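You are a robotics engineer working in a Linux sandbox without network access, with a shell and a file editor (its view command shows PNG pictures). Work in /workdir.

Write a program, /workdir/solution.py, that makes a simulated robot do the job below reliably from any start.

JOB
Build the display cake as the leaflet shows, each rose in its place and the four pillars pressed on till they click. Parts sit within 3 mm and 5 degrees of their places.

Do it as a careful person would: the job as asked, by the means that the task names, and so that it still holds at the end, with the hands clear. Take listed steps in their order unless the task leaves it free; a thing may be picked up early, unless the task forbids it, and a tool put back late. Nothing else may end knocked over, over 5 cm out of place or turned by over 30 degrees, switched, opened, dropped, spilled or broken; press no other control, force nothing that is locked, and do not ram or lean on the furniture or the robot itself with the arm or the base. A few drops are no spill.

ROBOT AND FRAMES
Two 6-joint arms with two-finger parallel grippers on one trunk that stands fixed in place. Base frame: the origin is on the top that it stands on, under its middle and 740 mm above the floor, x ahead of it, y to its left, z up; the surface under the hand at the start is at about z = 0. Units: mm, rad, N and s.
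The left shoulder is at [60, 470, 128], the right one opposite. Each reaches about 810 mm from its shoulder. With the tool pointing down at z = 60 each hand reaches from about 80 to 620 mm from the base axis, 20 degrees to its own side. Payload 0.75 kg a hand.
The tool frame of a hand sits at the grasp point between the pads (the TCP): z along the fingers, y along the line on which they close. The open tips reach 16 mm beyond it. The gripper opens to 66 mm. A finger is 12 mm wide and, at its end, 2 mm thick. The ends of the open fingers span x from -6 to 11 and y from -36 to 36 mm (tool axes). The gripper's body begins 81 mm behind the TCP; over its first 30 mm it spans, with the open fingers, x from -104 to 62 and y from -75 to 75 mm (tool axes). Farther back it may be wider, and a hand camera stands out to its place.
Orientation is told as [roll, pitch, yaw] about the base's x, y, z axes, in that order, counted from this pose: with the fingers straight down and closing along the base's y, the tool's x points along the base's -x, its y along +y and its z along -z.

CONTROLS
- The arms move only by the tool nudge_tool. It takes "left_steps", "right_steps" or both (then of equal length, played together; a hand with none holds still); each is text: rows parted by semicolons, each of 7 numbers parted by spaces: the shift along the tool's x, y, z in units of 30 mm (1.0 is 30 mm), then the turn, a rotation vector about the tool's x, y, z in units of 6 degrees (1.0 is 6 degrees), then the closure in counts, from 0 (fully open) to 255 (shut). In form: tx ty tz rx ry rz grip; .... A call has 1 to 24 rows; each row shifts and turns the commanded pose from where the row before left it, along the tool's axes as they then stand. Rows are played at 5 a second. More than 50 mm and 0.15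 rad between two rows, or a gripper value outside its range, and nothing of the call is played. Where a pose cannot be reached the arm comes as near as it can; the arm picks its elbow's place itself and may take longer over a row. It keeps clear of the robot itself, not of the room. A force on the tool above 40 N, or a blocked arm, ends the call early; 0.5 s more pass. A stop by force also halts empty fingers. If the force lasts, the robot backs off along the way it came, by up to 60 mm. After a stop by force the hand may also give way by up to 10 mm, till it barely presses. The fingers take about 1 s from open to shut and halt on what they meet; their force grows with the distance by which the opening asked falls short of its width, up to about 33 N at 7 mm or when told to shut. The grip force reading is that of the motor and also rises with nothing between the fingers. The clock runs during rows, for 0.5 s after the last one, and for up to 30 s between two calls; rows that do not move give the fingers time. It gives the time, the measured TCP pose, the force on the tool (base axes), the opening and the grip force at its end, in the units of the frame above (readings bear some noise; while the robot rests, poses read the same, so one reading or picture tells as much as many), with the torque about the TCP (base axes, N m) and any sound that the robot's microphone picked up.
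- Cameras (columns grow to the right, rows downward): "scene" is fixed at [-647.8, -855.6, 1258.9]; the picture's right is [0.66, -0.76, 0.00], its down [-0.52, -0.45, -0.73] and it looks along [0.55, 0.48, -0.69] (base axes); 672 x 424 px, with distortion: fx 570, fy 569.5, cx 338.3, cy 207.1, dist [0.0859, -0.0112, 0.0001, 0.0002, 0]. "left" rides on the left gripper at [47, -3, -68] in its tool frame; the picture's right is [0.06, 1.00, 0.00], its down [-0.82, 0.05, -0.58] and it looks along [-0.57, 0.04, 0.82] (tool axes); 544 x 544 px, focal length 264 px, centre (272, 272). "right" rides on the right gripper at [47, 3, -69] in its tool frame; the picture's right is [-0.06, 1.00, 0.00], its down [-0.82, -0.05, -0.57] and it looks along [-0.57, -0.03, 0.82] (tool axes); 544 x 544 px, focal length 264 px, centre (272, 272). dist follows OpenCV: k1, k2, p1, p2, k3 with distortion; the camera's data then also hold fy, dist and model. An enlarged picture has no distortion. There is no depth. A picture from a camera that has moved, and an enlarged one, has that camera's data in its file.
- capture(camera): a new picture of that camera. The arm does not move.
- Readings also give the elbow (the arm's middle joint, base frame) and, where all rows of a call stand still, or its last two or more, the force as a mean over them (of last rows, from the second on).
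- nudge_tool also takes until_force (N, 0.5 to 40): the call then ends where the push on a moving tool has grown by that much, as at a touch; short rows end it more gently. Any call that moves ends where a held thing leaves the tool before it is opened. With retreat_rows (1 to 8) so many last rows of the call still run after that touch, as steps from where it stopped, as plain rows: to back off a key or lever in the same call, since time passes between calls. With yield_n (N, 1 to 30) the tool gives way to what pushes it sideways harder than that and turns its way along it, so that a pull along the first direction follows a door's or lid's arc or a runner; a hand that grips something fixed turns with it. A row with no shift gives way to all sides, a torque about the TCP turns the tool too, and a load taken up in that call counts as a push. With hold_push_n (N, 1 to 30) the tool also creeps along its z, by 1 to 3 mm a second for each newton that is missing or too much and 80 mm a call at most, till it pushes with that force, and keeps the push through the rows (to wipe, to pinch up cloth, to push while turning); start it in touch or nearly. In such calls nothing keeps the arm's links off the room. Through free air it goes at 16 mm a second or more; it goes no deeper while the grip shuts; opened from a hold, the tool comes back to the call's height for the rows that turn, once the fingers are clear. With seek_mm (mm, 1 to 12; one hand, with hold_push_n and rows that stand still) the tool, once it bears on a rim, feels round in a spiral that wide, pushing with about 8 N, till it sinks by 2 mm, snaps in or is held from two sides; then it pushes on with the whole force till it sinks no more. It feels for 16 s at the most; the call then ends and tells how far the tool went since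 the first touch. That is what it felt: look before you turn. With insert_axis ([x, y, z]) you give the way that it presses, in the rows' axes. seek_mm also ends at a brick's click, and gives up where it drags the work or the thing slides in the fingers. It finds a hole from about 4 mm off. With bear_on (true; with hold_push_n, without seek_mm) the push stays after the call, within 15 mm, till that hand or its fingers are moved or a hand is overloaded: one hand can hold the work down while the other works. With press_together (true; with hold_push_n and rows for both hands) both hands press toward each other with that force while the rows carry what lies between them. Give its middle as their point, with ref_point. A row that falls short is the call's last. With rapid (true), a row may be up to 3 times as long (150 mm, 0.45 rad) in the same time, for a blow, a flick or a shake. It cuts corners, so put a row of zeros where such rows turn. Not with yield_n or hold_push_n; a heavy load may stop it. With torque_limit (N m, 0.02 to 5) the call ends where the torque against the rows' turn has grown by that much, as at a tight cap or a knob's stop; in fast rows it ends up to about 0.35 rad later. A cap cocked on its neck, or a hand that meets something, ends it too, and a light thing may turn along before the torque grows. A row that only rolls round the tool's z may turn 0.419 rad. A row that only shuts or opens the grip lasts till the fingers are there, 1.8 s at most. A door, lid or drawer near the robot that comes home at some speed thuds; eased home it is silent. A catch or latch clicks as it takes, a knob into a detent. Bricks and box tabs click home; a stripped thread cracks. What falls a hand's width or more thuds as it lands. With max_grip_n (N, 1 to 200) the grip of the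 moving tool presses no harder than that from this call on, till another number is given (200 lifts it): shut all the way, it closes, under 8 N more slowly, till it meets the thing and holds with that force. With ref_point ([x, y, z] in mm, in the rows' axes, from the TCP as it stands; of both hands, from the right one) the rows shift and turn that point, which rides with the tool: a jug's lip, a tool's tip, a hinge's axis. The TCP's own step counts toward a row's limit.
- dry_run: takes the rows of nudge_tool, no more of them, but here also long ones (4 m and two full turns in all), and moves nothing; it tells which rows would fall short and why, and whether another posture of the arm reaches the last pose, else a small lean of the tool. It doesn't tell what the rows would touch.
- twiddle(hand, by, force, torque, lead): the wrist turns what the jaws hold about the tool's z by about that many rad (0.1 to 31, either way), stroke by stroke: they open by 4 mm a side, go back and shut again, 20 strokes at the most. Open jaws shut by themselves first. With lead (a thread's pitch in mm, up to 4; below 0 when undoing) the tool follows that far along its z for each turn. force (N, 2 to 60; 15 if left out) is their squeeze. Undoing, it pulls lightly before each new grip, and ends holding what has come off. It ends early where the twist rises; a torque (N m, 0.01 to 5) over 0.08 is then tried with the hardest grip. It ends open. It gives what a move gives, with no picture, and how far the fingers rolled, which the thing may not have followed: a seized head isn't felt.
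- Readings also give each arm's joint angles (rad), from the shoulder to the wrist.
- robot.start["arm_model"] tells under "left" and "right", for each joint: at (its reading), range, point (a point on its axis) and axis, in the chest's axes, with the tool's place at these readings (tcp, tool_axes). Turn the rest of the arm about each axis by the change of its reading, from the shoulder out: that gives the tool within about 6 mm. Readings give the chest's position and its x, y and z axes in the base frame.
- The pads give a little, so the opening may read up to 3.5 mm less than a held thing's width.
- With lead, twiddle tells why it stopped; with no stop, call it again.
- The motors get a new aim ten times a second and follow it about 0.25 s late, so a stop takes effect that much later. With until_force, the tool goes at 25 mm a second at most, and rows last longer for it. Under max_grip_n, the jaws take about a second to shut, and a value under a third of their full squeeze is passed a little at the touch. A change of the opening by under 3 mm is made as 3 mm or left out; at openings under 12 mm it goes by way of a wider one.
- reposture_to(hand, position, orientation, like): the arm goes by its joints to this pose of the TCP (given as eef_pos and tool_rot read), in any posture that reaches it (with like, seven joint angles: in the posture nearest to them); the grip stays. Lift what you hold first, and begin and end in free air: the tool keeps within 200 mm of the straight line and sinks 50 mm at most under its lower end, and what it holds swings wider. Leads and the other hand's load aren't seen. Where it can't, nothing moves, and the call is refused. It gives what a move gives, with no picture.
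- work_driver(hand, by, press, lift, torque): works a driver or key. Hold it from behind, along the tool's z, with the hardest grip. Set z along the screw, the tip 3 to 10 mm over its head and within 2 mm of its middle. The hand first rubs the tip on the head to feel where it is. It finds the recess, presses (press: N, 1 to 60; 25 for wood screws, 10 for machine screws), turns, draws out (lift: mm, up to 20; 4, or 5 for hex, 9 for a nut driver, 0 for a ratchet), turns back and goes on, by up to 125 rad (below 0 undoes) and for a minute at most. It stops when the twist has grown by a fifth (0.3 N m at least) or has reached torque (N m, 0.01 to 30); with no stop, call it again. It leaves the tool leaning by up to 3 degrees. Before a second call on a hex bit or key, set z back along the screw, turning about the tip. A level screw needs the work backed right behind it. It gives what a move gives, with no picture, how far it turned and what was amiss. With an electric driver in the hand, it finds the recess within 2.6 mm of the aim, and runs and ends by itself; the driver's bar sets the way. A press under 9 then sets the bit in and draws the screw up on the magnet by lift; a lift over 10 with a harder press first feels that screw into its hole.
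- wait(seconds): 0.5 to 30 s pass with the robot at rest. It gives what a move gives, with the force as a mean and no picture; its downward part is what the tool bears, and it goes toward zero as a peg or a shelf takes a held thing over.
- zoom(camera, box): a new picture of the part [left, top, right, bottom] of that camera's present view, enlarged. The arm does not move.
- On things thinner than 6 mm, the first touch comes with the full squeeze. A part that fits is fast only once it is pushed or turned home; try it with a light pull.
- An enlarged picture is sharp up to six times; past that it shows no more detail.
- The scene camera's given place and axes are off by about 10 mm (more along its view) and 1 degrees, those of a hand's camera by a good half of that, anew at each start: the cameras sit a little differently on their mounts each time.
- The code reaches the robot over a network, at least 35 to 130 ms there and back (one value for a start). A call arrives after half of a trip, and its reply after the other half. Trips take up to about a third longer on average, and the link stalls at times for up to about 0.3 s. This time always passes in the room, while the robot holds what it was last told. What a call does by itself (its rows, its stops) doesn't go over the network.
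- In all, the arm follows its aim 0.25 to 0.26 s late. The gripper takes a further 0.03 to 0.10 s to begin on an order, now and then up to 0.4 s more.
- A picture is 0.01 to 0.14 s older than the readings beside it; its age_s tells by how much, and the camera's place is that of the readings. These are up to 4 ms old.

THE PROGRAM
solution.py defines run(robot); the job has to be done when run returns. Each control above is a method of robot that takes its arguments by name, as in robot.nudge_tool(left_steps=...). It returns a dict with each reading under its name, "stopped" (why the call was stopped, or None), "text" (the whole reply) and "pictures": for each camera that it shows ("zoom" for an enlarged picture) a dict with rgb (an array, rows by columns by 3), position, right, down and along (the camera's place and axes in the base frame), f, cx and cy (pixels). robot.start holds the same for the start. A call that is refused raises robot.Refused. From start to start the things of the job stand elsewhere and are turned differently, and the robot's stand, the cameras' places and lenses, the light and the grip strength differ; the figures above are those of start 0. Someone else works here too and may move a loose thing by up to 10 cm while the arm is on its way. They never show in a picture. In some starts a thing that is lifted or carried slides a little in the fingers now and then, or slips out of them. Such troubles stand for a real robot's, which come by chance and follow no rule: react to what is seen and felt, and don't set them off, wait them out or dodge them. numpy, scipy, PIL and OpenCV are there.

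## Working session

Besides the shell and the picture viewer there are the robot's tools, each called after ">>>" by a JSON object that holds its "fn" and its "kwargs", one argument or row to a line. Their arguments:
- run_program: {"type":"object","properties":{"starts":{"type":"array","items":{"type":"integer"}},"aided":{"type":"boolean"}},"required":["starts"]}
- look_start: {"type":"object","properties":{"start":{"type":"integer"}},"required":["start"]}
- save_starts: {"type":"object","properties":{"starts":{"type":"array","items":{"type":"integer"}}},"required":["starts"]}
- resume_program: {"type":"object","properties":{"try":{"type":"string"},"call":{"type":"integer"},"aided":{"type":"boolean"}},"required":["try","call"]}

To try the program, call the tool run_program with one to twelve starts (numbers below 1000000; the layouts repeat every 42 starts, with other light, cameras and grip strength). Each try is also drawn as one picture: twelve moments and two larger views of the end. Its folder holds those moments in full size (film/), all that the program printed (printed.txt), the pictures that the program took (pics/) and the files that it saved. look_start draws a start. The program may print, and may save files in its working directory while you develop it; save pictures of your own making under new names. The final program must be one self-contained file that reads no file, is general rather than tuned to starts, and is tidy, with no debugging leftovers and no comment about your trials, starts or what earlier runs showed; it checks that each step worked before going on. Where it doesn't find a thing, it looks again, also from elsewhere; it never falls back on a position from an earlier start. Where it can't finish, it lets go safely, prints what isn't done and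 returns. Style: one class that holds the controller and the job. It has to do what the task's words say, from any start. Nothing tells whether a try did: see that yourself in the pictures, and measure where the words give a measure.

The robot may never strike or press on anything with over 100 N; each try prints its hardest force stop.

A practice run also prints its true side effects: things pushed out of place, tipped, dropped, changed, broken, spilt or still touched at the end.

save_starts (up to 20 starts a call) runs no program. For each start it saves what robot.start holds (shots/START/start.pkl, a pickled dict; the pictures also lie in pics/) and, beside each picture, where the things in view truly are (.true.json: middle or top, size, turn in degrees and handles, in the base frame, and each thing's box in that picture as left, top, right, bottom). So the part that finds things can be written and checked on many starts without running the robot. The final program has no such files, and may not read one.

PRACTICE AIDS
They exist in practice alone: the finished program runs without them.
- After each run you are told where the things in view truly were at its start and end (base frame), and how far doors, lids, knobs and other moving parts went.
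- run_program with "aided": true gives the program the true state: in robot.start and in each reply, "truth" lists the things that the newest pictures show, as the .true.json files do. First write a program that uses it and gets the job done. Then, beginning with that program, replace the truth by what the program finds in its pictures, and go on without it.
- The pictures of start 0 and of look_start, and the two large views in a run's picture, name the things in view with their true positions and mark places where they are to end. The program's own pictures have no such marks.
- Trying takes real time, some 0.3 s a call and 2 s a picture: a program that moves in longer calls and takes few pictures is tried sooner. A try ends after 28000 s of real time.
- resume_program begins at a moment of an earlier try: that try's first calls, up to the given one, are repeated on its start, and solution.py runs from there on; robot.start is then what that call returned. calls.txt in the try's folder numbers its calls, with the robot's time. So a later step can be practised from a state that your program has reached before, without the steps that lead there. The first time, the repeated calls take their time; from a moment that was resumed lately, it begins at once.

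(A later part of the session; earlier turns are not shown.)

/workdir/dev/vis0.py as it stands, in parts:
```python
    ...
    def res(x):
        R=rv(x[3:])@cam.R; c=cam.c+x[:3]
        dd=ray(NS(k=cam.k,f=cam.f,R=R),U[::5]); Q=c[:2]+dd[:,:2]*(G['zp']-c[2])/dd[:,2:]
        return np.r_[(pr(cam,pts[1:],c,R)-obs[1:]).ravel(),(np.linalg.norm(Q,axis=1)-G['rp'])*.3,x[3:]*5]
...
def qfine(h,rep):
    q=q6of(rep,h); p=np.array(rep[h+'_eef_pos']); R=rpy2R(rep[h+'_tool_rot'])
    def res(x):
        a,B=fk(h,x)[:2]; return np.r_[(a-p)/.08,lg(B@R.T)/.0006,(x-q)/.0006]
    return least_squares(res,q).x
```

```bash
cd /workdir; ls; ls dev runs v | head -120; cat dev/lib0.py
```

```text
dev
pics
runs
shots
solution.py
start0
v
dev:
e1.py
e2.py
e3.py
e4.py
e5.py
e6.py
e7.py
e8.py
lib0.py
sheet.py
t1.py
t2.py
t3.py
t4.py
vis0.py

runs:
002_start1
003_start1
004_start1
005_start0
006_start0
007_start0
008_start0
008_start2
009_start0
010_start0
011_start2

v:
a.png
b.png
cams.pkl
sheet0.png
sheet1.png
import numpy as np, pickle, time
from scipy.spatial.transform import Rotation as Rot
R0 = np.diag([-1.0, 1.0, -1.0])
def rpy2R(r): return Rot.from_euler('xyz', r).as_matrix() @ R0
def R2rpy(R): return Rot.from_matrix(R @ R0).as_euler('xyz')
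def rv(v): return Rot.from_rotvec(v).as_matrix()
def lg(R): return Rot.from_matrix(R).as_rotvec()
def Rz(a): return rv([0,0,a])
def toolR(az, tilt):
    """az: azimuth of tool -x (camera looks there); tilt>0: tool z leans toward az"""
    return Rz(np.radians(az)) @ rv([0,-np.radians(tilt),0]) @ R0
class Ctl:
    def __init__(s, robot):
        s.r = robot; s.last = robot.start; s.log=[]
        s.cmd = {h: s.pose(h) for h in ('left','right')}
        s.grip = {'left':0,'right':0}
    def pose(s,h):
        return np.array(s.last[h+'_eef_pos'],float), rpy2R(s.last[h+'_tool_rot'])
    def rows(s,h,p,R,step=30,astep=0.12,n=None):
        p0,R0_ = s.cmd[h]
        w = lg(R0_.T@R)
        if n is None: n = max(1,int(np.ceil(max(np.linalg.norm(p-p0)/step, np.linalg.norm(w)/astep))))
        out=[]
        for i in range(n):
            Ri = R0_@rv(w*i/n)
            out.append(list(Ri.T@(p-p0)/n/30)+list(np.degrees(w/n)/6)+[s.grip[h]])
        return out
    def play(s,h,rows,**kw):
        for i in range(0,len(rows),24):
            t='; '.join(' '.join('%.4f'%v for v in r[:6])+' %d'%r[6] for r in rows[i:i+24])
            s.last = s.r.nudge_tool(**{h+'_steps':t},**kw)
            if s.last['stopped']: print('STOPPED',s.last['stopped']); break
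        return s.last
    def move(s,h,p,R,step=30,astep=0.12,n=None,**kw):
        p=np.array(p,float)
        s.play(h,s.rows(h,p,R,step,astep,n),**kw)
        s.cmd[h]=(p,R)
        s.show(h)
        return s.last
    def show(s,h):
        p,R=s.pose(h); pc,Rc=s.cmd[h]
        print(h,'t',s.last['clock'],'cmd',np.round(pc,1),'err',np.round(p-pc,1),np.round(np.degrees(lg(R@Rc.T)),2),'F',s.last[h+'_contact_force'],'q',s.last[h+'_joint angles'],'open',s.last[h+'_opening'],list(s.last.get('pictures',{}).keys()))
from PIL import Image
CAMP={'left':np.array([47,-3,-68.]),'right':np.array([47,3,-69.])}
def proj(p,X):
    d=np.asarray(X,float)-p['position']
    z=d@p['along']
    return np.stack([p['cx']+p['f']*(d@p['right'])/z, p['cy']+p['f']*(d@p['down'])/z],-1)
def campic(c,h):
    # camera data from the reading
    p,R=c.pose(h)
    s0=c.r.start; P0=s0['pictures'][h]; p0=np.array(s0[h+'_eef_pos']); R00=rpy2R(s0[h+'_tool_rot'])
    T=R@R00.T
    return dict(position=p+T@(P0['position']-p0),right=T@P0['right'],down=T@P0['down'],along=T@P0['along'],f=P0['f'],cx=P0['cx'],cy=P0['cy'])
def zoomat(c,h,X,size,name,flip=True):
    P=campic(c,h); u=proj(P,X); z=(np.asarray(X)-P['position'])@P['along']
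    r=max(size/2*P['f']/z,45)
    box=[int(max(0,u[0]-r)),int(max(0,u[1]-r)),int(min(544,u[0]+r)),int(min(544,u[1]+r))]
    try: rep=c.r.zoom(camera=h,box=box)
    except c.r.Refused as e:
        print('refused',box,e); return
    p=rep['pictures']['zoom']
    Image.fromarray(p['rgb'][::-1,::-1] if flip else p['rgb']).save(name+'.png')
    pickle.dump(rep,open(name+'.pkl','wb'))
    return p
def truth(c,name):
    return [t for t in c.r.start['truth'] if t['name']==name]
SG={'left':-1.0,'right':1.0}
SH={'left':np.array([60,470,127.9]),'right':np.array([60,-470,127.9])}
L1,A1,L2,L3=305.85,0.196,300.0,199.7
QLO=np.array([-3.054,-1.815,0.035,-3.054,-1.8326,-3.054]); QHI=np.array([3.054,1.2217,3.1067,3.054,2.199,3.054])
def Ry(a): return rv([0,a,0])
def fk(h,q):
    s=SG[h]; A=Rz(s*q[0]); e=SH[h]+A@Ry(q[1]+A1)@[0,0,L1]
    B=A@Ry(q[1]+q[2]); w=e+B@[0,0,L2]; R=B@Rz(s*q[3])@Ry(q[4])@Rz(s*q[5])
    return w+L3*R[:,2],R,e,w
def ik(h,p,R,flip=False):
    s=SG[h]; w=np.asarray(p)-L3*R[:,2]-SH[h]
    a=np.arctan2(w[1],w[0]); r=np.hypot(w[0],w[1]); d=np.linalg.norm(w)
    cg=(d*d-L1*L1-L2*L2)/(2*L1*L2)
    if abs(cg)>1: return None
    g=np.arccos(cg); t=np.arctan2(r,w[2])-np.arctan2(L2*np.sin(g),L1+L2*np.cos(g))
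    q2=t-A1; q4=g+A1
    M=(Rz(a)@Ry(q2+q4)).T@R
    q6=np.arccos(np.clip(M[2,2],-1,1)); q5=np.arctan2(M[1,2],M[0,2]); q7=np.arctan2(M[2,1],-M[2,0])
    if flip: q6=-q6; q5=(q5+2*np.pi)%(2*np.pi)-np.pi; q7=(q7+2*np.pi)%(2*np.pi)-np.pi
    q=np.array([s*a,q2,q4,s*q5,q6,s*q7])
    return q if np.all(q>QLO) and np.all(q<QHI) else None
def q6of(rep,h): return np.delete(np.array(rep[h+'_joint angles']),2)
def jmove(c,h,p,R):
    q0=ik(h,*c.cmd[h]); q1=ik(h,p,R)
    if q1 is None: print('no ik',p); return False
    pts=[fk(h,q0+(q1-q0)*t)[:2] for t in np.linspace(0,1,30)]
    L=sum(np.linalg.norm(a[0]-b[0]) for a,b in zip(pts,pts[1:])); A=sum(np.linalg.norm(lg(a[1].T@b[1])) for a,b in zip(pts,pts[1:]))
    n=int(max(L/30,A/0.11))+1; rows=[]
    for t in np.arange(1,n+1)/n:
        pp,RR=fk(h,q0+(q1-q0)*t)[:2]
        rows+=c.rows(h,pp,RR,n=1); c.cmd[h]=(pp,RR)
    c.play(h,rows); return True
def via(c,h,p,R,z=200):
    p=np.array(p,float); p0,Ra=c.cmd[h]
    if ik(h,p,R) is None or ik(h,[p[0],p[1],max(z,p[2])],R) is None: print('no ik',p); return False
    if p0[2]<z: c.move(h,[p0[0],p0[1],z],Ra)
    jmove(c,h,[p[0],p[1],max(z,p[2])],R); c.move(h,p,R); return True
def view(c,h,X,az,tilt,el,dist,size,name):
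    X=np.array(X,float); R=toolR(az,tilt)
    d=Rz(np.radians(az))@[np.cos(np.radians(el)),0,-np.sin(np.radians(el))]
    p=X-dist*d-R@CAMP[h]
    if via(c,h,p,R): zoomat(c,h,X,size,name)
def body(h,q):
    p,R,e,w=fk(h,q)
    T=[(0,s*35,12,6) for s in(-1,1)]+[(x,s*50,-50,18) for s in(-1,1) for x in(-15,15)]+[(47,0,-68,14)]+[(0,y,-93,30) for y in(-50,0,50)]+[(0,0,-130,32),(0,0,-165,32),(0,0,-200,40),(-78,0,-135,35)]
    T=np.array(T,float)
    P=np.vstack([p+T[:,:3]@R.T,[w+(e-w)*t for t in(.25,.5,.75,1)]]); r=np.r_[T[:,3],35,35,40,45]
    return P,r
def safe(h,q,C,L):
    P,r=body(h,q)
    if (P[:,2]-r).min()<135: return False
    if (P[:,1]+r).max()>C[1]+590 or (P[:,0]+r).max()>C[0]+340: return False
    if (np.hypot(P[:,0],P[:,1])-r).min()<90: return False
    if np.any((P[:,0]+r>L[0]-96+P[:,2]*.5-40)&(P[:,1]-r<L[1]+240)&(P[:,2]-r<300)): return False
    if np.any(SG[h]*P[:,1]+r>200): return False
    d=P[:12]-SH[h]
    if (np.hypot(d[:,0],d[:,1])-r[:12]).min()<90: return False
    return True
```

```bash
cd /workdir; cat dev/vis0.py; cat dev/t3.py; cat dev/e8.py
```

```text
from lib0 import *
import cv2
from scipy.optimize import least_squares
from scipy import ndimage as ndi
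from types import SimpleNamespace as NS
np.set_printoptions(precision=2,suppress=True,linewidth=200)
def mkcam(P):
    M=np.stack([P['right'],P['down'],P['along']],1); U,_,V=np.linalg.svd(M)
    return NS(c=np.array(P['position'],float),R=U@V,f=P['f'],k=np.array([P['cx'],P['cy']]),rgb=P['rgb'].astype(np.float32))
def pr(cam,X,c=None,R=None):
    d=(X-(cam.c if c is None else c))@(cam.R if R is None else R)
    return cam.k+cam.f*d[...,:2]/d[...,2:]
def ray(cam,u):
    u=np.asarray(u,float); d=np.concatenate([(u-cam.k)/cam.f,np.ones(u.shape[:-1]+(1,))],-1)@cam.R.T
    return d/np.linalg.norm(d,axis=-1,keepdims=True)
def samp(img,u):
    sh=u.shape[:-1]; uu=(u.reshape(-1,sh[-1],2)-.5).astype(np.float32)
    return cv2.remap(img,uu[...,0],uu[...,1],cv2.INTER_LINEAR,borderMode=cv2.BORDER_REPLICATE).reshape(sh+img.shape[2:])
def circ(c,r,n):
    a=np.arange(n)*2*np.pi/n; e=np.stack([np.cos(a),np.sin(a),0*a],1)
    return np.array(c)+r*e,np.stack([-np.sin(a),np.cos(a),0*a],1),e
def edges(cam,X,T,E,score,rng,w=2.0):
    u=pr(cam,X); t=pr(cam,X+.1*T)-u; t/=np.linalg.norm(t,axis=1,keepdims=True)
    n=np.stack([t[:,1],-t[:,0]],1); n*=np.sign(np.sum(n*(pr(cam,X+.1*E)-u),1))[:,None]
    s=np.arange(-rng-w-1,rng+w+1.01,.5); U=u[:,None]+s[None,:,None]*n[:,None]
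    P=sum(samp(cam.rgb,U+k*t[:,None]) for k in(-1,0,1))/3
    k=int(w*2); A=P[:,:-2*k]; B=P[:,2*k:]
    g=np.linalg.norm(P[:,k-1:-k-1]-P[:,k+1:len(s)-k+1],axis=2)
    sc=score(A,B)*g*np.exp(-.5*(s[k:-k]/(rng*1.2))**2)
    i=sc.argmax(1); r=np.arange(len(u)); ok=(sc[r,i]>6)&(u.min(1)>5)&(u.max(1)<539)
    a=A[r,i]; b=B[r,i]; win=P[r[:,None],i[:,None]+np.arange(2*k+1)]
    f=np.clip(np.einsum('nkc,nc->nk',win-b[:,None],a-b)/(np.sum((a-b)**2,1)[:,None]+1e-6),0,1)
    pos=s[i]+.5*(f.sum(1)-.5*(f[:,0]+f[:,-1]))
    return u+pos[:,None]*n,n,ok
def isbrown(P): 
    R,G,B=P[...,0],P[...,1],P[...,2]
    return (R>1.15*G)&(R>1.15*B)&(G<1.5*B+8)&(R>30)&(G>.4*R)&(G<150)
def isteal(P):
    R,G,B=P[...,0],P[...,1],P[...,2]
    return (G>1.1*R+2)&(B>1.02*R+2)
def iswhite(P): return (P.min(-1)>110)&(P.min(-1)>.72*P.max(-1))
def isgold(P): return (P[...,0]>1.25*P[...,2])&(P[...,1]>1.2*P[...,2])&(P[...,1]>.66*P[...,0])
WB=lambda A,B: iswhite(A)&isbrown(B)
BT=lambda A,B: isbrown(A)&(isteal(B))
GT=lambda A,B: isgold(A)&isteal(B)
def coarse(cam,G):
    sm=cv2.GaussianBlur(cam.rgb,(0,0),.8); W=iswhite(sm); Br=isbrown(sm)
    lab,n=ndi.label(W); best=None; blobs=[]
    for i,sl in enumerate(ndi.find_objects(lab)):
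        sl=tuple(slice(max(0,a.start-6),a.stop+6) for a in sl)
        m=ndi.binary_fill_holes(lab[sl]==i+1)
        if m.sum()<12: continue
        d=ndi.distance_transform_edt(~m); rim=(d>1.5)&(d<3.5)
        fr=Br[sl][rim].mean()
        if fr>.45:
            yy,xx=np.nonzero(m); blobs.append((m.sum(),np.array([xx.mean()+sl[1].start+.5,yy.mean()+sl[0].start+.5]),m,sl))
    blobs.sort(key=lambda b:-b[0]); A,u,m,sl=blobs[0]
    yy,xx=np.nonzero(m&~ndi.binary_erosion(m)); U=np.stack([xx+sl[1].start+.5,yy+sl[0].start+.5],1)
    d=ray(cam,U); P=d[:,:2]/-d[:,2:]
    r=least_squares(lambda x:np.linalg.norm(P-x[:2],axis=1)-x[2],[*P.mean(0),.3],loss='cauchy',f_scale=.005).x
    hgt=G['rp']/r[2]; cam.c=np.array([-r[0]*hgt,-r[1]*hgt,G['zp']+hgt])
    S=socks(G); us=pr(cam,S); pts=[np.array([0,0,G['zp']])]; obs=[pr(cam,pts[0])]
    for s_,u_ in zip(S,us):
        dd=[np.linalg.norm(b[1]-u_) for b in blobs[1:]]
        if dd and min(dd)<22*cam.f/np.linalg.norm(s_-cam.c): pts.append(s_); obs.append(blobs[1+int(np.argmin(dd))][1])
    pts=np.array(pts); obs=np.array(obs)
    def res(x):
        R=rv(x[3:])@cam.R; c=cam.c+x[:3]
        dd=ray(NS(k=cam.k,f=cam.f,R=R),U[::5]); Q=c[:2]+dd[:,:2]*(G['zp']-c[2])/dd[:,2:]
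        return np.r_[(pr(cam,pts[1:],c,R)-obs[1:]).ravel(),(np.linalg.norm(Q,axis=1)-G['rp'])*.3,x[3:]*5]
    x=least_squares(res,np.zeros(6),loss='soft_l1').x
    cam.c=cam.c+x[:3]; cam.R=rv(x[3:])@cam.R
    return len(pts)-1
def socks(G): return np.array([[-G['rs']*np.cos(a),G['rs']*np.sin(a),G['zs']] for a in np.radians([G['as'],0,-G['as']])])
def model(c,G):
    out=[]
    def rim(r,z0,z1,fil,n,sc,kind):
        X,T,E=circ([0,0,0],r,n); d=c-(X+[0,0,z1]); rho=np.sum(d*E,1); far=rho<0
        nrm=np.stack([d[:,2],-rho],1); nrm/=np.linalg.norm(nrm,axis=1,keepdims=True)
        X=np.where(far[:,None],X+E*(fil*(nrm[:,:1]-1))+np.outer(z1+fil*(nrm[:,1]-1),[0,0,1]),X+[0,0,z0])
        out.append((X,T,E,sc,kind,far))
    rim(G['rp'],G['zt'],G['zp'],G['fp'],90,WB,'plate')
    rim(G['rt'],0,G['zt'],G['ft'],120,BT,'tier')
    rim(125,0,G['zb'],G['fb'],120,GT,'board')
    for s in socks(G): out.append(circ(s,G['rr'],20)+(WB,'ring',None))
    out.append(circ([0,0,G['zp']],G['rh'],16)+(lambda A,B:iswhite(B)&(A.sum(-1)<.6*B.sum(-1)),'hole',None))
    return out
def measure(cam,G,rng):
    M=[]
    for X,T,E,sc,kind,far in model(cam.c,G):
        u,n,ok=edges(cam,X,T,E,sc,rng,1.5 if kind in('ring','hole') else 2.5)
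        if kind=='tier': ok&=far
        if kind=='board':
            d=cam.c-X; t=np.linspace(0,1,12)[:,None,None]*((G['zt']-X[:,2])/d[:,2])[None,:,None]
            ok&=np.linalg.norm((X+t*d)[...,:2],axis=2).min(0)>G['rt']+10
        M.append((u,n,ok))
    return M
def resid(cam,x,G,M):
    R=rv(x[3:6])@cam.R; c=cam.c+x[:3]; r=[]
    for (X,T,E,sc,kind,far),(u,n,ok) in zip(model(cam.c,G),M):
        b={'plate':x[6],'ring':x[6],'hole':-x[6]}.get(kind,0); w={'ring':1.5,'hole':1.5,'board':.5}.get(kind,1)
        r.append(w*(np.sum((pr(cam,X[ok],c,R)-u[ok])*n[ok],1)+b))
    return np.concatenate(r+[[x[6]]])
def refine(cam,G,rngs=(6,3,2)):
    for rng in rngs:
        M=measure(cam,G,rng); s=least_squares(lambda x:resid(cam,x,G,M),np.zeros(7),loss='cauchy',f_scale=rng/5,x_scale=[1,1,1,.004,.004,.004,1])
        cam.c=cam.c+s.x[:3]; cam.R=rv(s.x[3:6])@cam.R
    cam.M=M; cam.b=s.x[6]; return np.median(np.abs(s.fun)),len(s.fun)
G0={'rp':64,'zp':86,'zt':82,'fp':.8,'rt':103,'ft':3,'zb':12,'fb':1,'rs':85,'as':38,'zs':82.3,'rr':8,'rh':4.5}
def qfine(h,rep):
    q=q6of(rep,h); p=np.array(rep[h+'_eef_pos']); R=rpy2R(rep[h+'_tool_rot'])
    def res(x):
        a,B=fk(h,x)[:2]; return np.r_[(a-p)/.08,lg(B@R.T)/.0006,(x-q)/.0006]
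    return least_squares(res,q).x
from vis0 import *
import lib0
G,cams=pickle.load(open('/workdir/v/cams.pkl','rb'))
def grav(h,q):
    s=SG[h]; p,R,e,w=fk(h,q); A=Rz(s*q[0]); B=A@Ry(q[1]+q[2]); Cw=B@Rz(s*q[3])
    ms=[(.8,SH[h]+.65*(e-SH[h])),(.73,e+.55*(w-e)),(.9,w+R@[-8,0,85])]
    ax=[(np.array([0,0,s]),SH[h],0),(A[:,1],SH[h],0),(A[:,1],e,1),(s*B[:,2],w,2),(Cw[:,1],w,2),(s*R[:,2],w,2)]
    return np.array([sum(np.cross(x-o,[0,0,-9.81e-3*m])@a for m,x in ms[k:]) for a,o,k in ax])
def fkx(h,q,x):
    s=SG[h]; A=rv([x[0],x[1],0])@Rz(s*q[0]); e=SH[h]+A@Ry(q[1]+A1)@[0,x[4],L1+x[2]]
    B=A@Ry(q[1]+q[2]); w=e+B@[x[5],0,L2+x[3]]; R=B@Rz(s*q[3])@Ry(q[4])@Rz(s*q[5])
    return w+L3*R[:,2],R
CK={0:([300,0,86],0),2:([350,46,86],-1)}
for mode in ('off','off+c','off+bd','off+tilt','off+len','off+c+bd+bg'):
  print('==',mode)
  for st in (0,2):
   for h in ('left','right'):
    cs=[c for c in cams if c.start==st and c.d['h']==h]
    Q=[qfine(h,c.d['rep']) for c in cs]; TG=[grav(h,q) for q in Q]; DR=[np.sign(c.d['cmd']-c.d['prev']) for c in cs]
    M0=rv(np.radians([-28.08,-26.46,83.64] if h=='left' else [-26.83,-28.53,90.23]))
    def res(x,full=False):
        r=[]
        for c,q,tg,dr in zip(cs,Q,TG,DR):
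            qq=q+x[:6]
            if '+c' in mode: qq=qq+x[17:23]*tg
            if 'bg' in mode: qq=qq+x[23:29]*np.tanh(tg/.02)
            if 'bd' in mode: qq=qq+x[29:35]*dr
            ex=np.r_[x[35:37]*('tilt' in mode),x[37:41]*100*('len' in mode)]
            p,R=fkx(h,qq,ex); cp=p+R@([47.1,-2.85*-SG[h],-68.4]+x[6:9]); cR=R@rv(x[9:12])@M0
            Z=Rz(np.radians(CK[st][1])+x[15]); s=67/68.33*(1+x[16])
            ct=Z@(c.c-[0,0,G['zp']])*s+CK[st][0]+x[12:15]; Rt=Z@c.R
            K=np.array(CK[st][0])+x[12:15]
            r.append(np.r_[cp+cR@Rt.T@(K-ct)-K,lg(cR@Rt.T)*200])
        if full: return np.array(r)
        return np.r_[np.ravel(r)/.3,x[:6]/.05,x[6:9]/5,x[9:12]/.01,x[12:15]/[5,5,5],x[15]/.006,x[16]/.02,x[17:23]/.03,x[23:]/.02]
    x=least_squares(res,np.zeros(41),loss='soft_l1').x; r=res(x,True)
    print(st,h[0],'med',np.median(abs(r),0)*1.5,'off',np.degrees(x[:6]),'mnt',x[6:9],'cake',x[12:15],'s%.3f'%x[16],*(['c',np.degrees(x[18:23])] if '+c' in mode else []),np.degrees(x[23:29]) if 'bg' in mode else '',np.degrees(x[29:35]) if 'bd' in mode else '',np.degrees(x[35:37]) if 'tilt' in mode else '',x[37:]*100 if 'len' in mode else '')
def run(robot):
    c=Ctl(robot); c.show=lambda h:None
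    via(c,'left',[330,400,260],toolR(-10,0))
    log=[]
    for h,p,R in (('right',[330,-20,190],toolR(58,45)),('right',[280,-330,120],toolR(30,10)),('left',[330,20,190],toolR(-58,45))):
        if h=='left': via(c,'right',[300,-440,300],toolR(10,0))
        via(c,h,p,R); q0=ik(h,np.array(p),R); L=[]
        for k in list(range(1,7))+list(range(5,-7,-1))+list(range(-5,1)):
            q=q0+k*np.array([.003,.005,-.006,.004,.004,.005])
            pp,RR=fk(h,q)[:2]; r=c.move(h,pp,RR,n=1)
            r2=robot.wait(seconds=2) if k in(6,-6,0) else None
            L.append((q,r,r2))
        log.append((h,L))
    pickle.dump(log,open('res.pkl','wb'))
```

```bash
cd /workdir/dev; cat > t5.py <<'E'
from vis0 import *
log=pickle.load(open('/workdir/runs/011_start2/res.pkl','rb'))
np.set_printoptions(precision=1,suppress=True,linewidth=200)
for h,L in log:
    print(h)
    q0=L[-1][0]
    for q,r,r2 in L:
        qq=qfine(h,r)
        print((q-q0)*1000,(qq-q0)*1000,'err',(qq-q)*1000,'F',r[h+'_contact_force'], (qfine(h,r2)-qq)*1000 if r2 else '')
print(r['text'])
E
python t5.py
```

```text
right
[ 3.  5. -6.  4.  4.  5.] [ 1.3  0.9 -3.8 -6.7  3.2 11.4] err [ -1.7  -4.1   2.2 -10.7  -0.8   6.4] F [-0.9, -0.5, 0.5] 
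[  6.  10. -12.   8.   8.  10.] [ 6.5  0.9 -3.8 -7.1  3.6 21.7] err [  0.5  -9.1   8.2 -15.1  -4.4  11.7] F [-0.4, -1.1, 0.1] 
[  9.  15. -18.  12.  12.  15.] [ 9.4  5.9 -9.1 -4.4 14.6 25.3] err [  0.4  -9.1   8.9 -16.4   2.6  10.3] F [-2.2, -4.8, -1.0] 
[ 12.  20. -24.  16.  16.  20.] [  9.8   9.4 -11.9   9.5  16.9  23.4] err [ -2.2 -10.6  12.1  -6.5   0.9   3.4] F [-2.8, -4.0, 0.0] 
[ 15.  25. -30.  20.  20.  25.] [ 15.7  14.7 -20.5   7.1  22.9  33.9] err [  0.7 -10.3   9.5 -12.9   2.9   8.9] F [-3.3, -4.7, -1.0] 
[ 18.  30. -36.  24.  24.  30.] [ 19.1  19.6 -25.3   6.9  25.9  40.6] err [  1.1 -10.4  10.7 -17.1   1.9  10.6] F [-2.7, -4.5, -1.7] [ 0.3  0.3 -1.7  0.1  0.6  0.1]
[ 15.  25. -30.  20.  20.  25.] [ 19.7  20.5 -27.9   9.4  27.8  37. ] err [  4.7  -4.5   2.1 -10.6   7.8  12. ] F [0.0, -0.5, -1.3] 
[ 12.  20. -24.  16.  16.  20.] [ 18.4  20.4 -27.    7.2  22.6  34.1] err [ 6.4  0.4 -3.  -8.8  6.6 14.1] F [1.6, 3.4, 0.5] 
[  9.  15. -18.  12.  12.  15.] [ 14.   20.4 -23.9   7.1  18.7  24.8] err [ 5.   5.4 -5.9 -4.9  6.7  9.8] F [2.2, 4.2, 0.3] 
[  6.  10. -12.   8.   8.  10.] [ 13.7  20.  -16.2  -8.1  10.9  27.1] err [  7.7  10.   -4.2 -16.1   2.9  17.1] F [2.8, 4.4, 1.0] 
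[ 3.  5. -6.  4.  4.  5.] [ 8.5 18.5 -7.7 -9.6  3.6 19.5] err [  5.5  13.5  -1.7 -13.6  -0.4  14.5] F [2.1, 4.9, -0.2] 
[0. 0. 0. 0. 0. 0.] [ 6.1 12.7 -3.4 -8.4  3.7 15.8] err [ 6.1 12.7 -3.4 -8.4  3.7 15.8] F [3.3, 5.0, -0.2] [-0.7 -2.3  1.3  0.4  0.5 -0.9]
[-3. -5.  6. -4. -4. -5.] [-0.1  9.8 -0.9 -1.   2.1 -5.2] err [ 2.9 14.8 -6.9  3.   6.1 -0.2] F [3.1, 4.6, 0.4] 
[ -6. -10.  12.  -8.  -8. -10.] [-2.2  5.4  4.3 -5.2  0.5 -8.1] err [ 3.8 15.4 -7.7  2.8  8.5  1.9] F [3.0, 5.7, 0.6] 
[ -9. -15.  18. -12. -12. -15.] [ -2.7  -1.5  15.7 -21.3  -9.7  -5.7] err [ 6.3 13.5 -2.3 -9.3  2.3  9.3] F [3.5, 5.2, -0.9] 
[-12. -20.  24. -16. -16. -20.] [ -8.3  -6.2  16.  -20.5  -9.6 -15. ] err [ 3.7 13.8 -8.  -4.5  6.4  5. ] F [2.5, 4.8, -0.7] 
[-15. -25.  30. -20. -20. -25.] [-13.9 -14.9  28.1 -20.  -13.8 -25.5] err [ 1.1 10.1 -1.9 -0.   6.2 -0.5] F [2.4, 5.0, 0.5] 
[-18. -30.  36. -24. -24. -30.] [-14.6 -16.4  29.5 -20.4 -14.  -25.6] err [ 3.4 13.6 -6.5  3.6 10.   4.4] F [2.0, 4.7, 0.4] [-1.5 -3.1  3.4 -3.5 -1.7 -3.6]
[-15. -25.  30. -20. -20. -25.] [-16.1 -19.9  32.9 -23.8 -19.2 -26.7] err [-1.1  5.1  2.9 -3.8  0.8 -1.7] F [0.9, 3.0, 0.2] 
[-12. -20.  24. -16. -16. -20.] [-13.6 -20.   33.  -23.7 -17.  -18.7] err [-1.6  0.   9.  -7.7 -1.   1.3] F [0.5, 0.0, -1.4] 
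[ -9. -15.  18. -12. -12. -15.] [ -7.6 -20.2  32.5 -25.9 -17.1  -6.4] err [  1.4  -5.2  14.5 -13.9  -5.1   8.6] F [-1.9, -2.5, -2.2] 
[ -6. -10.  12.  -8.  -8. -10.] [ -6.5 -19.8  23.2  -6.5  -6.9 -12.9] err [-0.5 -9.8 11.2  1.5  1.1 -2.9] F [-2.3, -3.2, -0.1] 
[-3. -5.  6. -4. -4. -5.] [ -2.9 -16.1  19.4 -13.8  -4.8  -1. ] err [  0.1 -11.1  13.4  -9.8  -0.8   4. ] F [-2.0, -3.7, -1.1] 
[0. 0. 0. 0. 0. 0.] [ -2.1 -12.2  15.9  -0.9  -3.1  -1.2] err [ -2.1 -12.2  15.9  -0.9  -3.1  -1.2] F [-2.5, -4.0, -2.4] [ 0.2  0.5 -1.9  1.3  0.5  0.5]
right
[ 3.  5. -6.  4.  4.  5.] [-2.9 -5.3  7.3 13.5 -7.5 -7. ] err [ -5.9 -10.3  13.3   9.5 -11.5 -12. ] F [-0.6, -0.3, -0.7] 
[  6.  10. -12.   8.   8.  10.] [ 0.7 -4.2  6.6 13.4 -2.5 -3.1] err [ -5.3 -14.2  18.6   5.4 -10.5 -13.1] F [-1.8, -1.1, -2.0] 
[  9.  15. -18.  12.  12.  15.] [ 6.2 -1.6  2.  13.5  0.2 11. ] err [ -2.8 -16.6  20.    1.5 -11.8  -4. ] F [-3.1, -2.9, -1.8] 
[ 12.  20. -24.  16.  16.  20.] [ 5.   4.4 -5.7 27.8  7.5  2.2] err [ -7.  -15.6  18.3  11.8  -8.5 -17.8] F [-2.4, -1.5, -0.1] 
[ 15.  25. -30.  20.  20.  25.] [  7.7  13.  -15.8  29.7  15.4  16. ] err [ -7.3 -12.   14.2   9.7  -4.6  -9. ] F [-1.8, -1.2, -1.7] 
[ 18.  30. -36.  24.  24.  30.] [  9.4  15.1 -20.4  30.8  16.2  17.6] err [ -8.6 -14.9  15.6   6.8  -7.8 -12.4] F [-2.2, -2.0, -1.7] [ 0.4  0.7 -1.7  0.2  0.3  0.1]
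[ 15.  25. -30.  20.  20.  25.] [  8.9  15.9 -22.4  32.9  16.4  15.8] err [-6.1 -9.1  7.6 12.9 -3.6 -9.2] F [-1.2, -0.3, -1.1] 
[ 12.  20. -24.  16.  16.  20.] [  5.2  16.3 -22.3  32.5  14.2  12.1] err [-6.8 -3.7  1.7 16.5 -1.8 -7.9] F [1.4, 1.3, 0.6] 
[  9.  15. -18.  12.  12.  15.] [  5.4  15.1 -19.4  24.7   7.3   9.1] err [-3.6  0.1 -1.4 12.7 -4.7 -5.9] F [3.0, 1.7, 0.7] 
[  6.  10. -12.   8.   8.  10.] [  2.   13.4 -18.2  24.1   7.3   4.2] err [-4.   3.4 -6.2 16.1 -0.7 -5.8] F [2.4, 1.7, 0.4] 
[ 3.  5. -6.  4.  4.  5.] [ 0.3  6.2 -7.9 15.2  0.2  0.1] err [-2.7  1.2 -1.9 11.2 -3.8 -4.9] F [3.7, 2.1, 1.7] 
[0. 0. 0. 0. 0. 0.] [-4.8 -0.6 -2.7 14.7 -0.2 -9.2] err [-4.8 -0.6 -2.7 14.7 -0.2 -9.2] F [4.1, 2.7, 1.2] [-0.5 -0.2  0.9  0.2  0.7  0.7]
[-3. -5.  6. -4. -4. -5.] [ -4.6  -4.4   5.    6.2  -7.6 -10.3] err [-1.6  0.6 -1.  10.2 -3.6 -5.3] F [3.1, 2.1, 1.3] 
[ -6. -10.  12.  -8.  -8. -10.] [ -8.4  -7.1   6.3   6.8  -7.6 -17.3] err [-2.4  2.9 -5.7 14.8  0.4 -7.3] F [2.8, 2.1, 0.4] 
[ -9. -15.  18. -12. -12. -15.] [-10.6 -13.   14.3  -3.  -13.6 -16.2] err [-1.6  2.  -3.7  9.  -1.6 -1.2] F [3.2, 1.5, 1.5] 
[-12. -20.  24. -16. -16. -20.] [-16.5 -18.8  22.8  -3.5 -18.6 -31.4] err [ -4.5   1.2  -1.2  12.5  -2.6 -11.4] F [3.6, 1.7, 1.2] 
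[-15. -25.  30. -20. -20. -25.] [-20.4 -22.7  25.5  -3.5 -19.1 -35.3] err [ -5.4   2.3  -4.5  16.5   0.9 -10.3] F [3.1, 2.1, 0.6] 
[-18. -30.  36. -24. -24. -30.] [-21.6 -30.9  36.4 -11.1 -27.8 -37.7] err [-3.6 -0.9  0.4 12.9 -3.8 -7.7] F [2.8, 1.7, 0.8] [ 0.7 -0.7  1.4 -1.1 -0.3 -0.3]
[-15. -25.  30. -20. -20. -25.] [-21.4 -31.6  38.   -7.4 -28.1 -38.6] err [ -6.4  -6.6   8.   12.6  -8.1 -13.6] F [1.5, 0.5, 0.3] 
[-12. -20.  24. -16. -16. -20.] [-20.2 -29.6  35.4  -7.1 -20.9 -28.2] err [-8.2 -9.6 11.4  8.9 -4.9 -8.2] F [-2.0, -1.4, -1.7] 
[ -9. -15.  18. -12. -12. -15.] [-13.5 -24.9  31.6  -5.1 -20.2 -22. ] err [-4.5 -9.9 13.6  6.9 -8.2 -7. ] F [-3.1, -1.3, -0.5] 
[ -6. -10.  12.  -8.  -8. -10.] [-13.8 -23.6  28.1  -1.2 -20.1 -22.3] err [ -7.8 -13.6  16.1   6.8 -12.1 -12.3] F [-2.8, -2.2, -0.5] 
[-3. -5.  6. -4. -4. -5.] [ -4.7 -15.4  21.7  -1.9 -14.7 -14.1] err [ -1.7 -10.4  15.7   2.1 -10.7  -9.1] F [-2.0, -2.1, -1.6] 
[0. 0. 0. 0. 0. 0.] [ -2.8  -8.4  11.5   7.6  -6.8 -10.3] err [ -2.8  -8.4  11.5   7.6  -6.8 -10.3] F [-2.7, -1.5, -1.8] [-1.1  1.9 -2.2  2.9  1.7 -2.3]
left
[ 3.  5. -6.  4.  4.  5.] [ 0.2  0.6 -8.5  0.7  4.4 -2.5] err [-2.8 -4.4 -2.5 -3.3  0.4 -7.5] F [-1.1, 0.8, 1.2] 
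[  6.  10. -12.   8.   8.  10.] [ 3.9  6.6 -8.7  2.4 10.8  7.9] err [-2.1 -3.4  3.3 -5.6  2.8 -2.1] F [-2.5, 2.5, -1.5] 
[  9.  15. -18.  12.  12.  15.] [  6.   10.5 -11.4   8.   13.2  10. ] err [-3.  -4.5  6.6 -4.   1.2 -5. ] F [-3.0, 3.6, -0.1] 
[ 12.  20. -24.  16.  16.  20.] [  9.6  14.2 -16.2  13.2  15.9  17.8] err [-2.4 -5.8  7.8 -2.8 -0.1 -2.2] F [-1.8, 2.9, -0.1] 
[ 15.  25. -30.  20.  20.  25.] [ 15.3  18.1 -22.2   4.   19.6  33.7] err [  0.3  -6.9   7.8 -16.   -0.4   8.7] F [-1.2, 4.4, -1.2] 
[ 18.  30. -36.  24.  24.  30.] [ 15.5  21.9 -27.5  16.8  26.2  37. ] err [-2.5 -8.1  8.5 -7.2  2.2  7. ] F [-2.0, 4.6, -1.6] [ 1.3  2.9 -1.9  0.  -0.3  0.5]
[ 15.  25. -30.  20.  20.  25.] [ 16.7  25.1 -30.1  16.7  25.   25.7] err [ 1.7  0.1 -0.1 -3.3  5.   0.7] F [0.4, -0.5, 0.5] 
[ 12.  20. -24.  16.  16.  20.] [ 17.   25.1 -27.3   7.8  21.2  25.3] err [ 5.   5.1 -3.3 -8.2  5.2  5.3] F [1.3, -2.1, 1.8] 
[  9.  15. -18.  12.  12.  15.] [ 13.8  25.  -26.4   6.2  20.7  15.7] err [ 4.8 10.  -8.4 -5.8  8.7  0.7] F [0.5, -2.4, 1.3] 
[  6.  10. -12.   8.   8.  10.] [  7.8  24.7 -17.5  15.   13.7   2.4] err [ 1.8 14.7 -5.5  7.   5.7 -7.6] F [1.7, -4.5, -0.1] 
[ 3.  5. -6.  4.  4.  5.] [  6.3  21.9 -12.9   6.3  10.5  -2.6] err [ 3.3 16.9 -6.9  2.3  6.5 -7.6] F [3.3, -4.0, -0.4] 
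[0. 0. 0. 0. 0. 0.] [ 5.7 18.5 -7.3 -4.3 10.6  8.1] err [ 5.7 18.5 -7.3 -4.3 10.6  8.1] F [2.5, -4.7, 0.4] [-0.3 -2.8  3.6 -0.6 -1.6 -0.5]
[-3. -5.  6. -4. -4. -5.] [-0.  11.2  3.7 -5.2 -2.2 -1.3] err [ 3.  16.2 -2.3 -1.2  1.8  3.7] F [1.9, -4.9, 0.4] 
[ -6. -10.  12.  -8.  -8. -10.] [ -2.3   6.8   5.7 -13.4  -1.8  -4.8] err [ 3.7 16.8 -6.3 -5.4  6.2  5.2] F [2.6, -5.3, 0.2] 
[ -9. -15.  18. -12. -12. -15.] [ -8.5   3.   12.2  -7.7  -3.8 -21.9] err [ 0.5 18.  -5.8  4.3  8.2 -6.9] F [3.1, -4.4, 0.0] 
[-12. -20.  24. -16. -16. -20.] [-10.5  -2.8  21.   -8.  -14.5 -24.4] err [ 1.5 17.2 -3.   8.   1.5 -4.4] F [2.6, -5.3, -0.9] 
[-15. -25.  30. -20. -20. -25.] [-12.6  -6.3  20.6 -18.4 -11.9 -27. ] err [ 2.4 18.7 -9.4  1.6  8.1 -2. ] F [2.3, -5.1, -0.4] 
[-18. -30.  36. -24. -24. -30.] [-18.3 -12.   27.4 -11.2 -13.9 -42.7] err [ -0.3  18.   -8.6  12.8  10.1 -12.7] F [3.7, -4.9, 0.0] [-0.4 -2.4  1.8 -0.1 -0.3 -1.8]
[-15. -25.  30. -20. -20. -25.] [-17.5 -15.   29.9 -20.  -14.3 -32.4] err [-2.5 10.  -0.1 -0.   5.7 -7.4] F [1.6, -1.4, -0.9] 
[-12. -20.  24. -16. -16. -20.] [-14.4 -14.8  29.7 -18.2 -14.2 -26.3] err [-2.4  5.2  5.7 -2.2  1.8 -6.3] F [0.2, -0.4, -2.5] 
[ -9. -15.  18. -12. -12. -15.] [-11.6 -15.6  29.7 -15.5 -14.  -20.2] err [-2.6 -0.6 11.7 -3.5 -2.  -5.2] F [-0.4, 0.6, -0.6] 
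[ -6. -10.  12.  -8.  -8. -10.] [ -8.9 -15.   22.9  -9.8  -5.3 -18.9] err [-2.9 -5.  10.9 -1.8  2.7 -8.9] F [-1.2, 2.0, -1.3] 
[-3. -5.  6. -4. -4. -5.] [ -3.  -14.6  17.1 -18.8  -2.2   9.3] err [  0.   -9.6  11.1 -14.8   1.8  14.3] F [-2.1, 3.1, -1.3] 
[0. 0. 0. 0. 0. 0.] [ -2.5  -9.   12.    7.2  -2.5 -14.7] err [ -2.5  -9.   12.    7.2  -2.5 -14.7] F [-1.8, 2.4, -1.4] [ -0.1   3.4  -4.6 -10.2   0.9  16.5]
clock: 106.1
left_eef_pos: [329.0, 22.9, 189.9]
left_tool_rot: [0.005, -0.786, -1.021]
left_contact_force: [-1.8, 2.4, -1.4]
left_moment: [0.0, 0.0, 0.02]
left_opening: 66.0
left_gripper_force: 0.0
left_joint angles: [1.035, 0.117, 0.0, 1.752, -0.03, 0.49, 0.035]
left_elbow: [108.0, 389.0, 419.1]
right_eef_pos: [298.6, -441.9, 298.7]
right_tool_rot: [0.011, -0.004, 0.176]
right_contact_force: [-0.3, -0.9, -1.6]
right_moment: [-0.01, 0.02, 0.01]
right_opening: 66.0
right_gripper_force: 0.2
right_joint angles: [0.108, -0.368, 0.0, 1.707, 0.012, 1.801, -0.066]
right_elbow: [8.0, -475.9, 429.0]
left joints allow a turn about the tool's z of: [3.142, -2.967]
chest position: [-0.1, -0.1, 128.0]
chest axes: [[1.0, 0.0, 0.0], [0.0, 1.0, 0.0], [0.0, 0.0, 1.0]]
```

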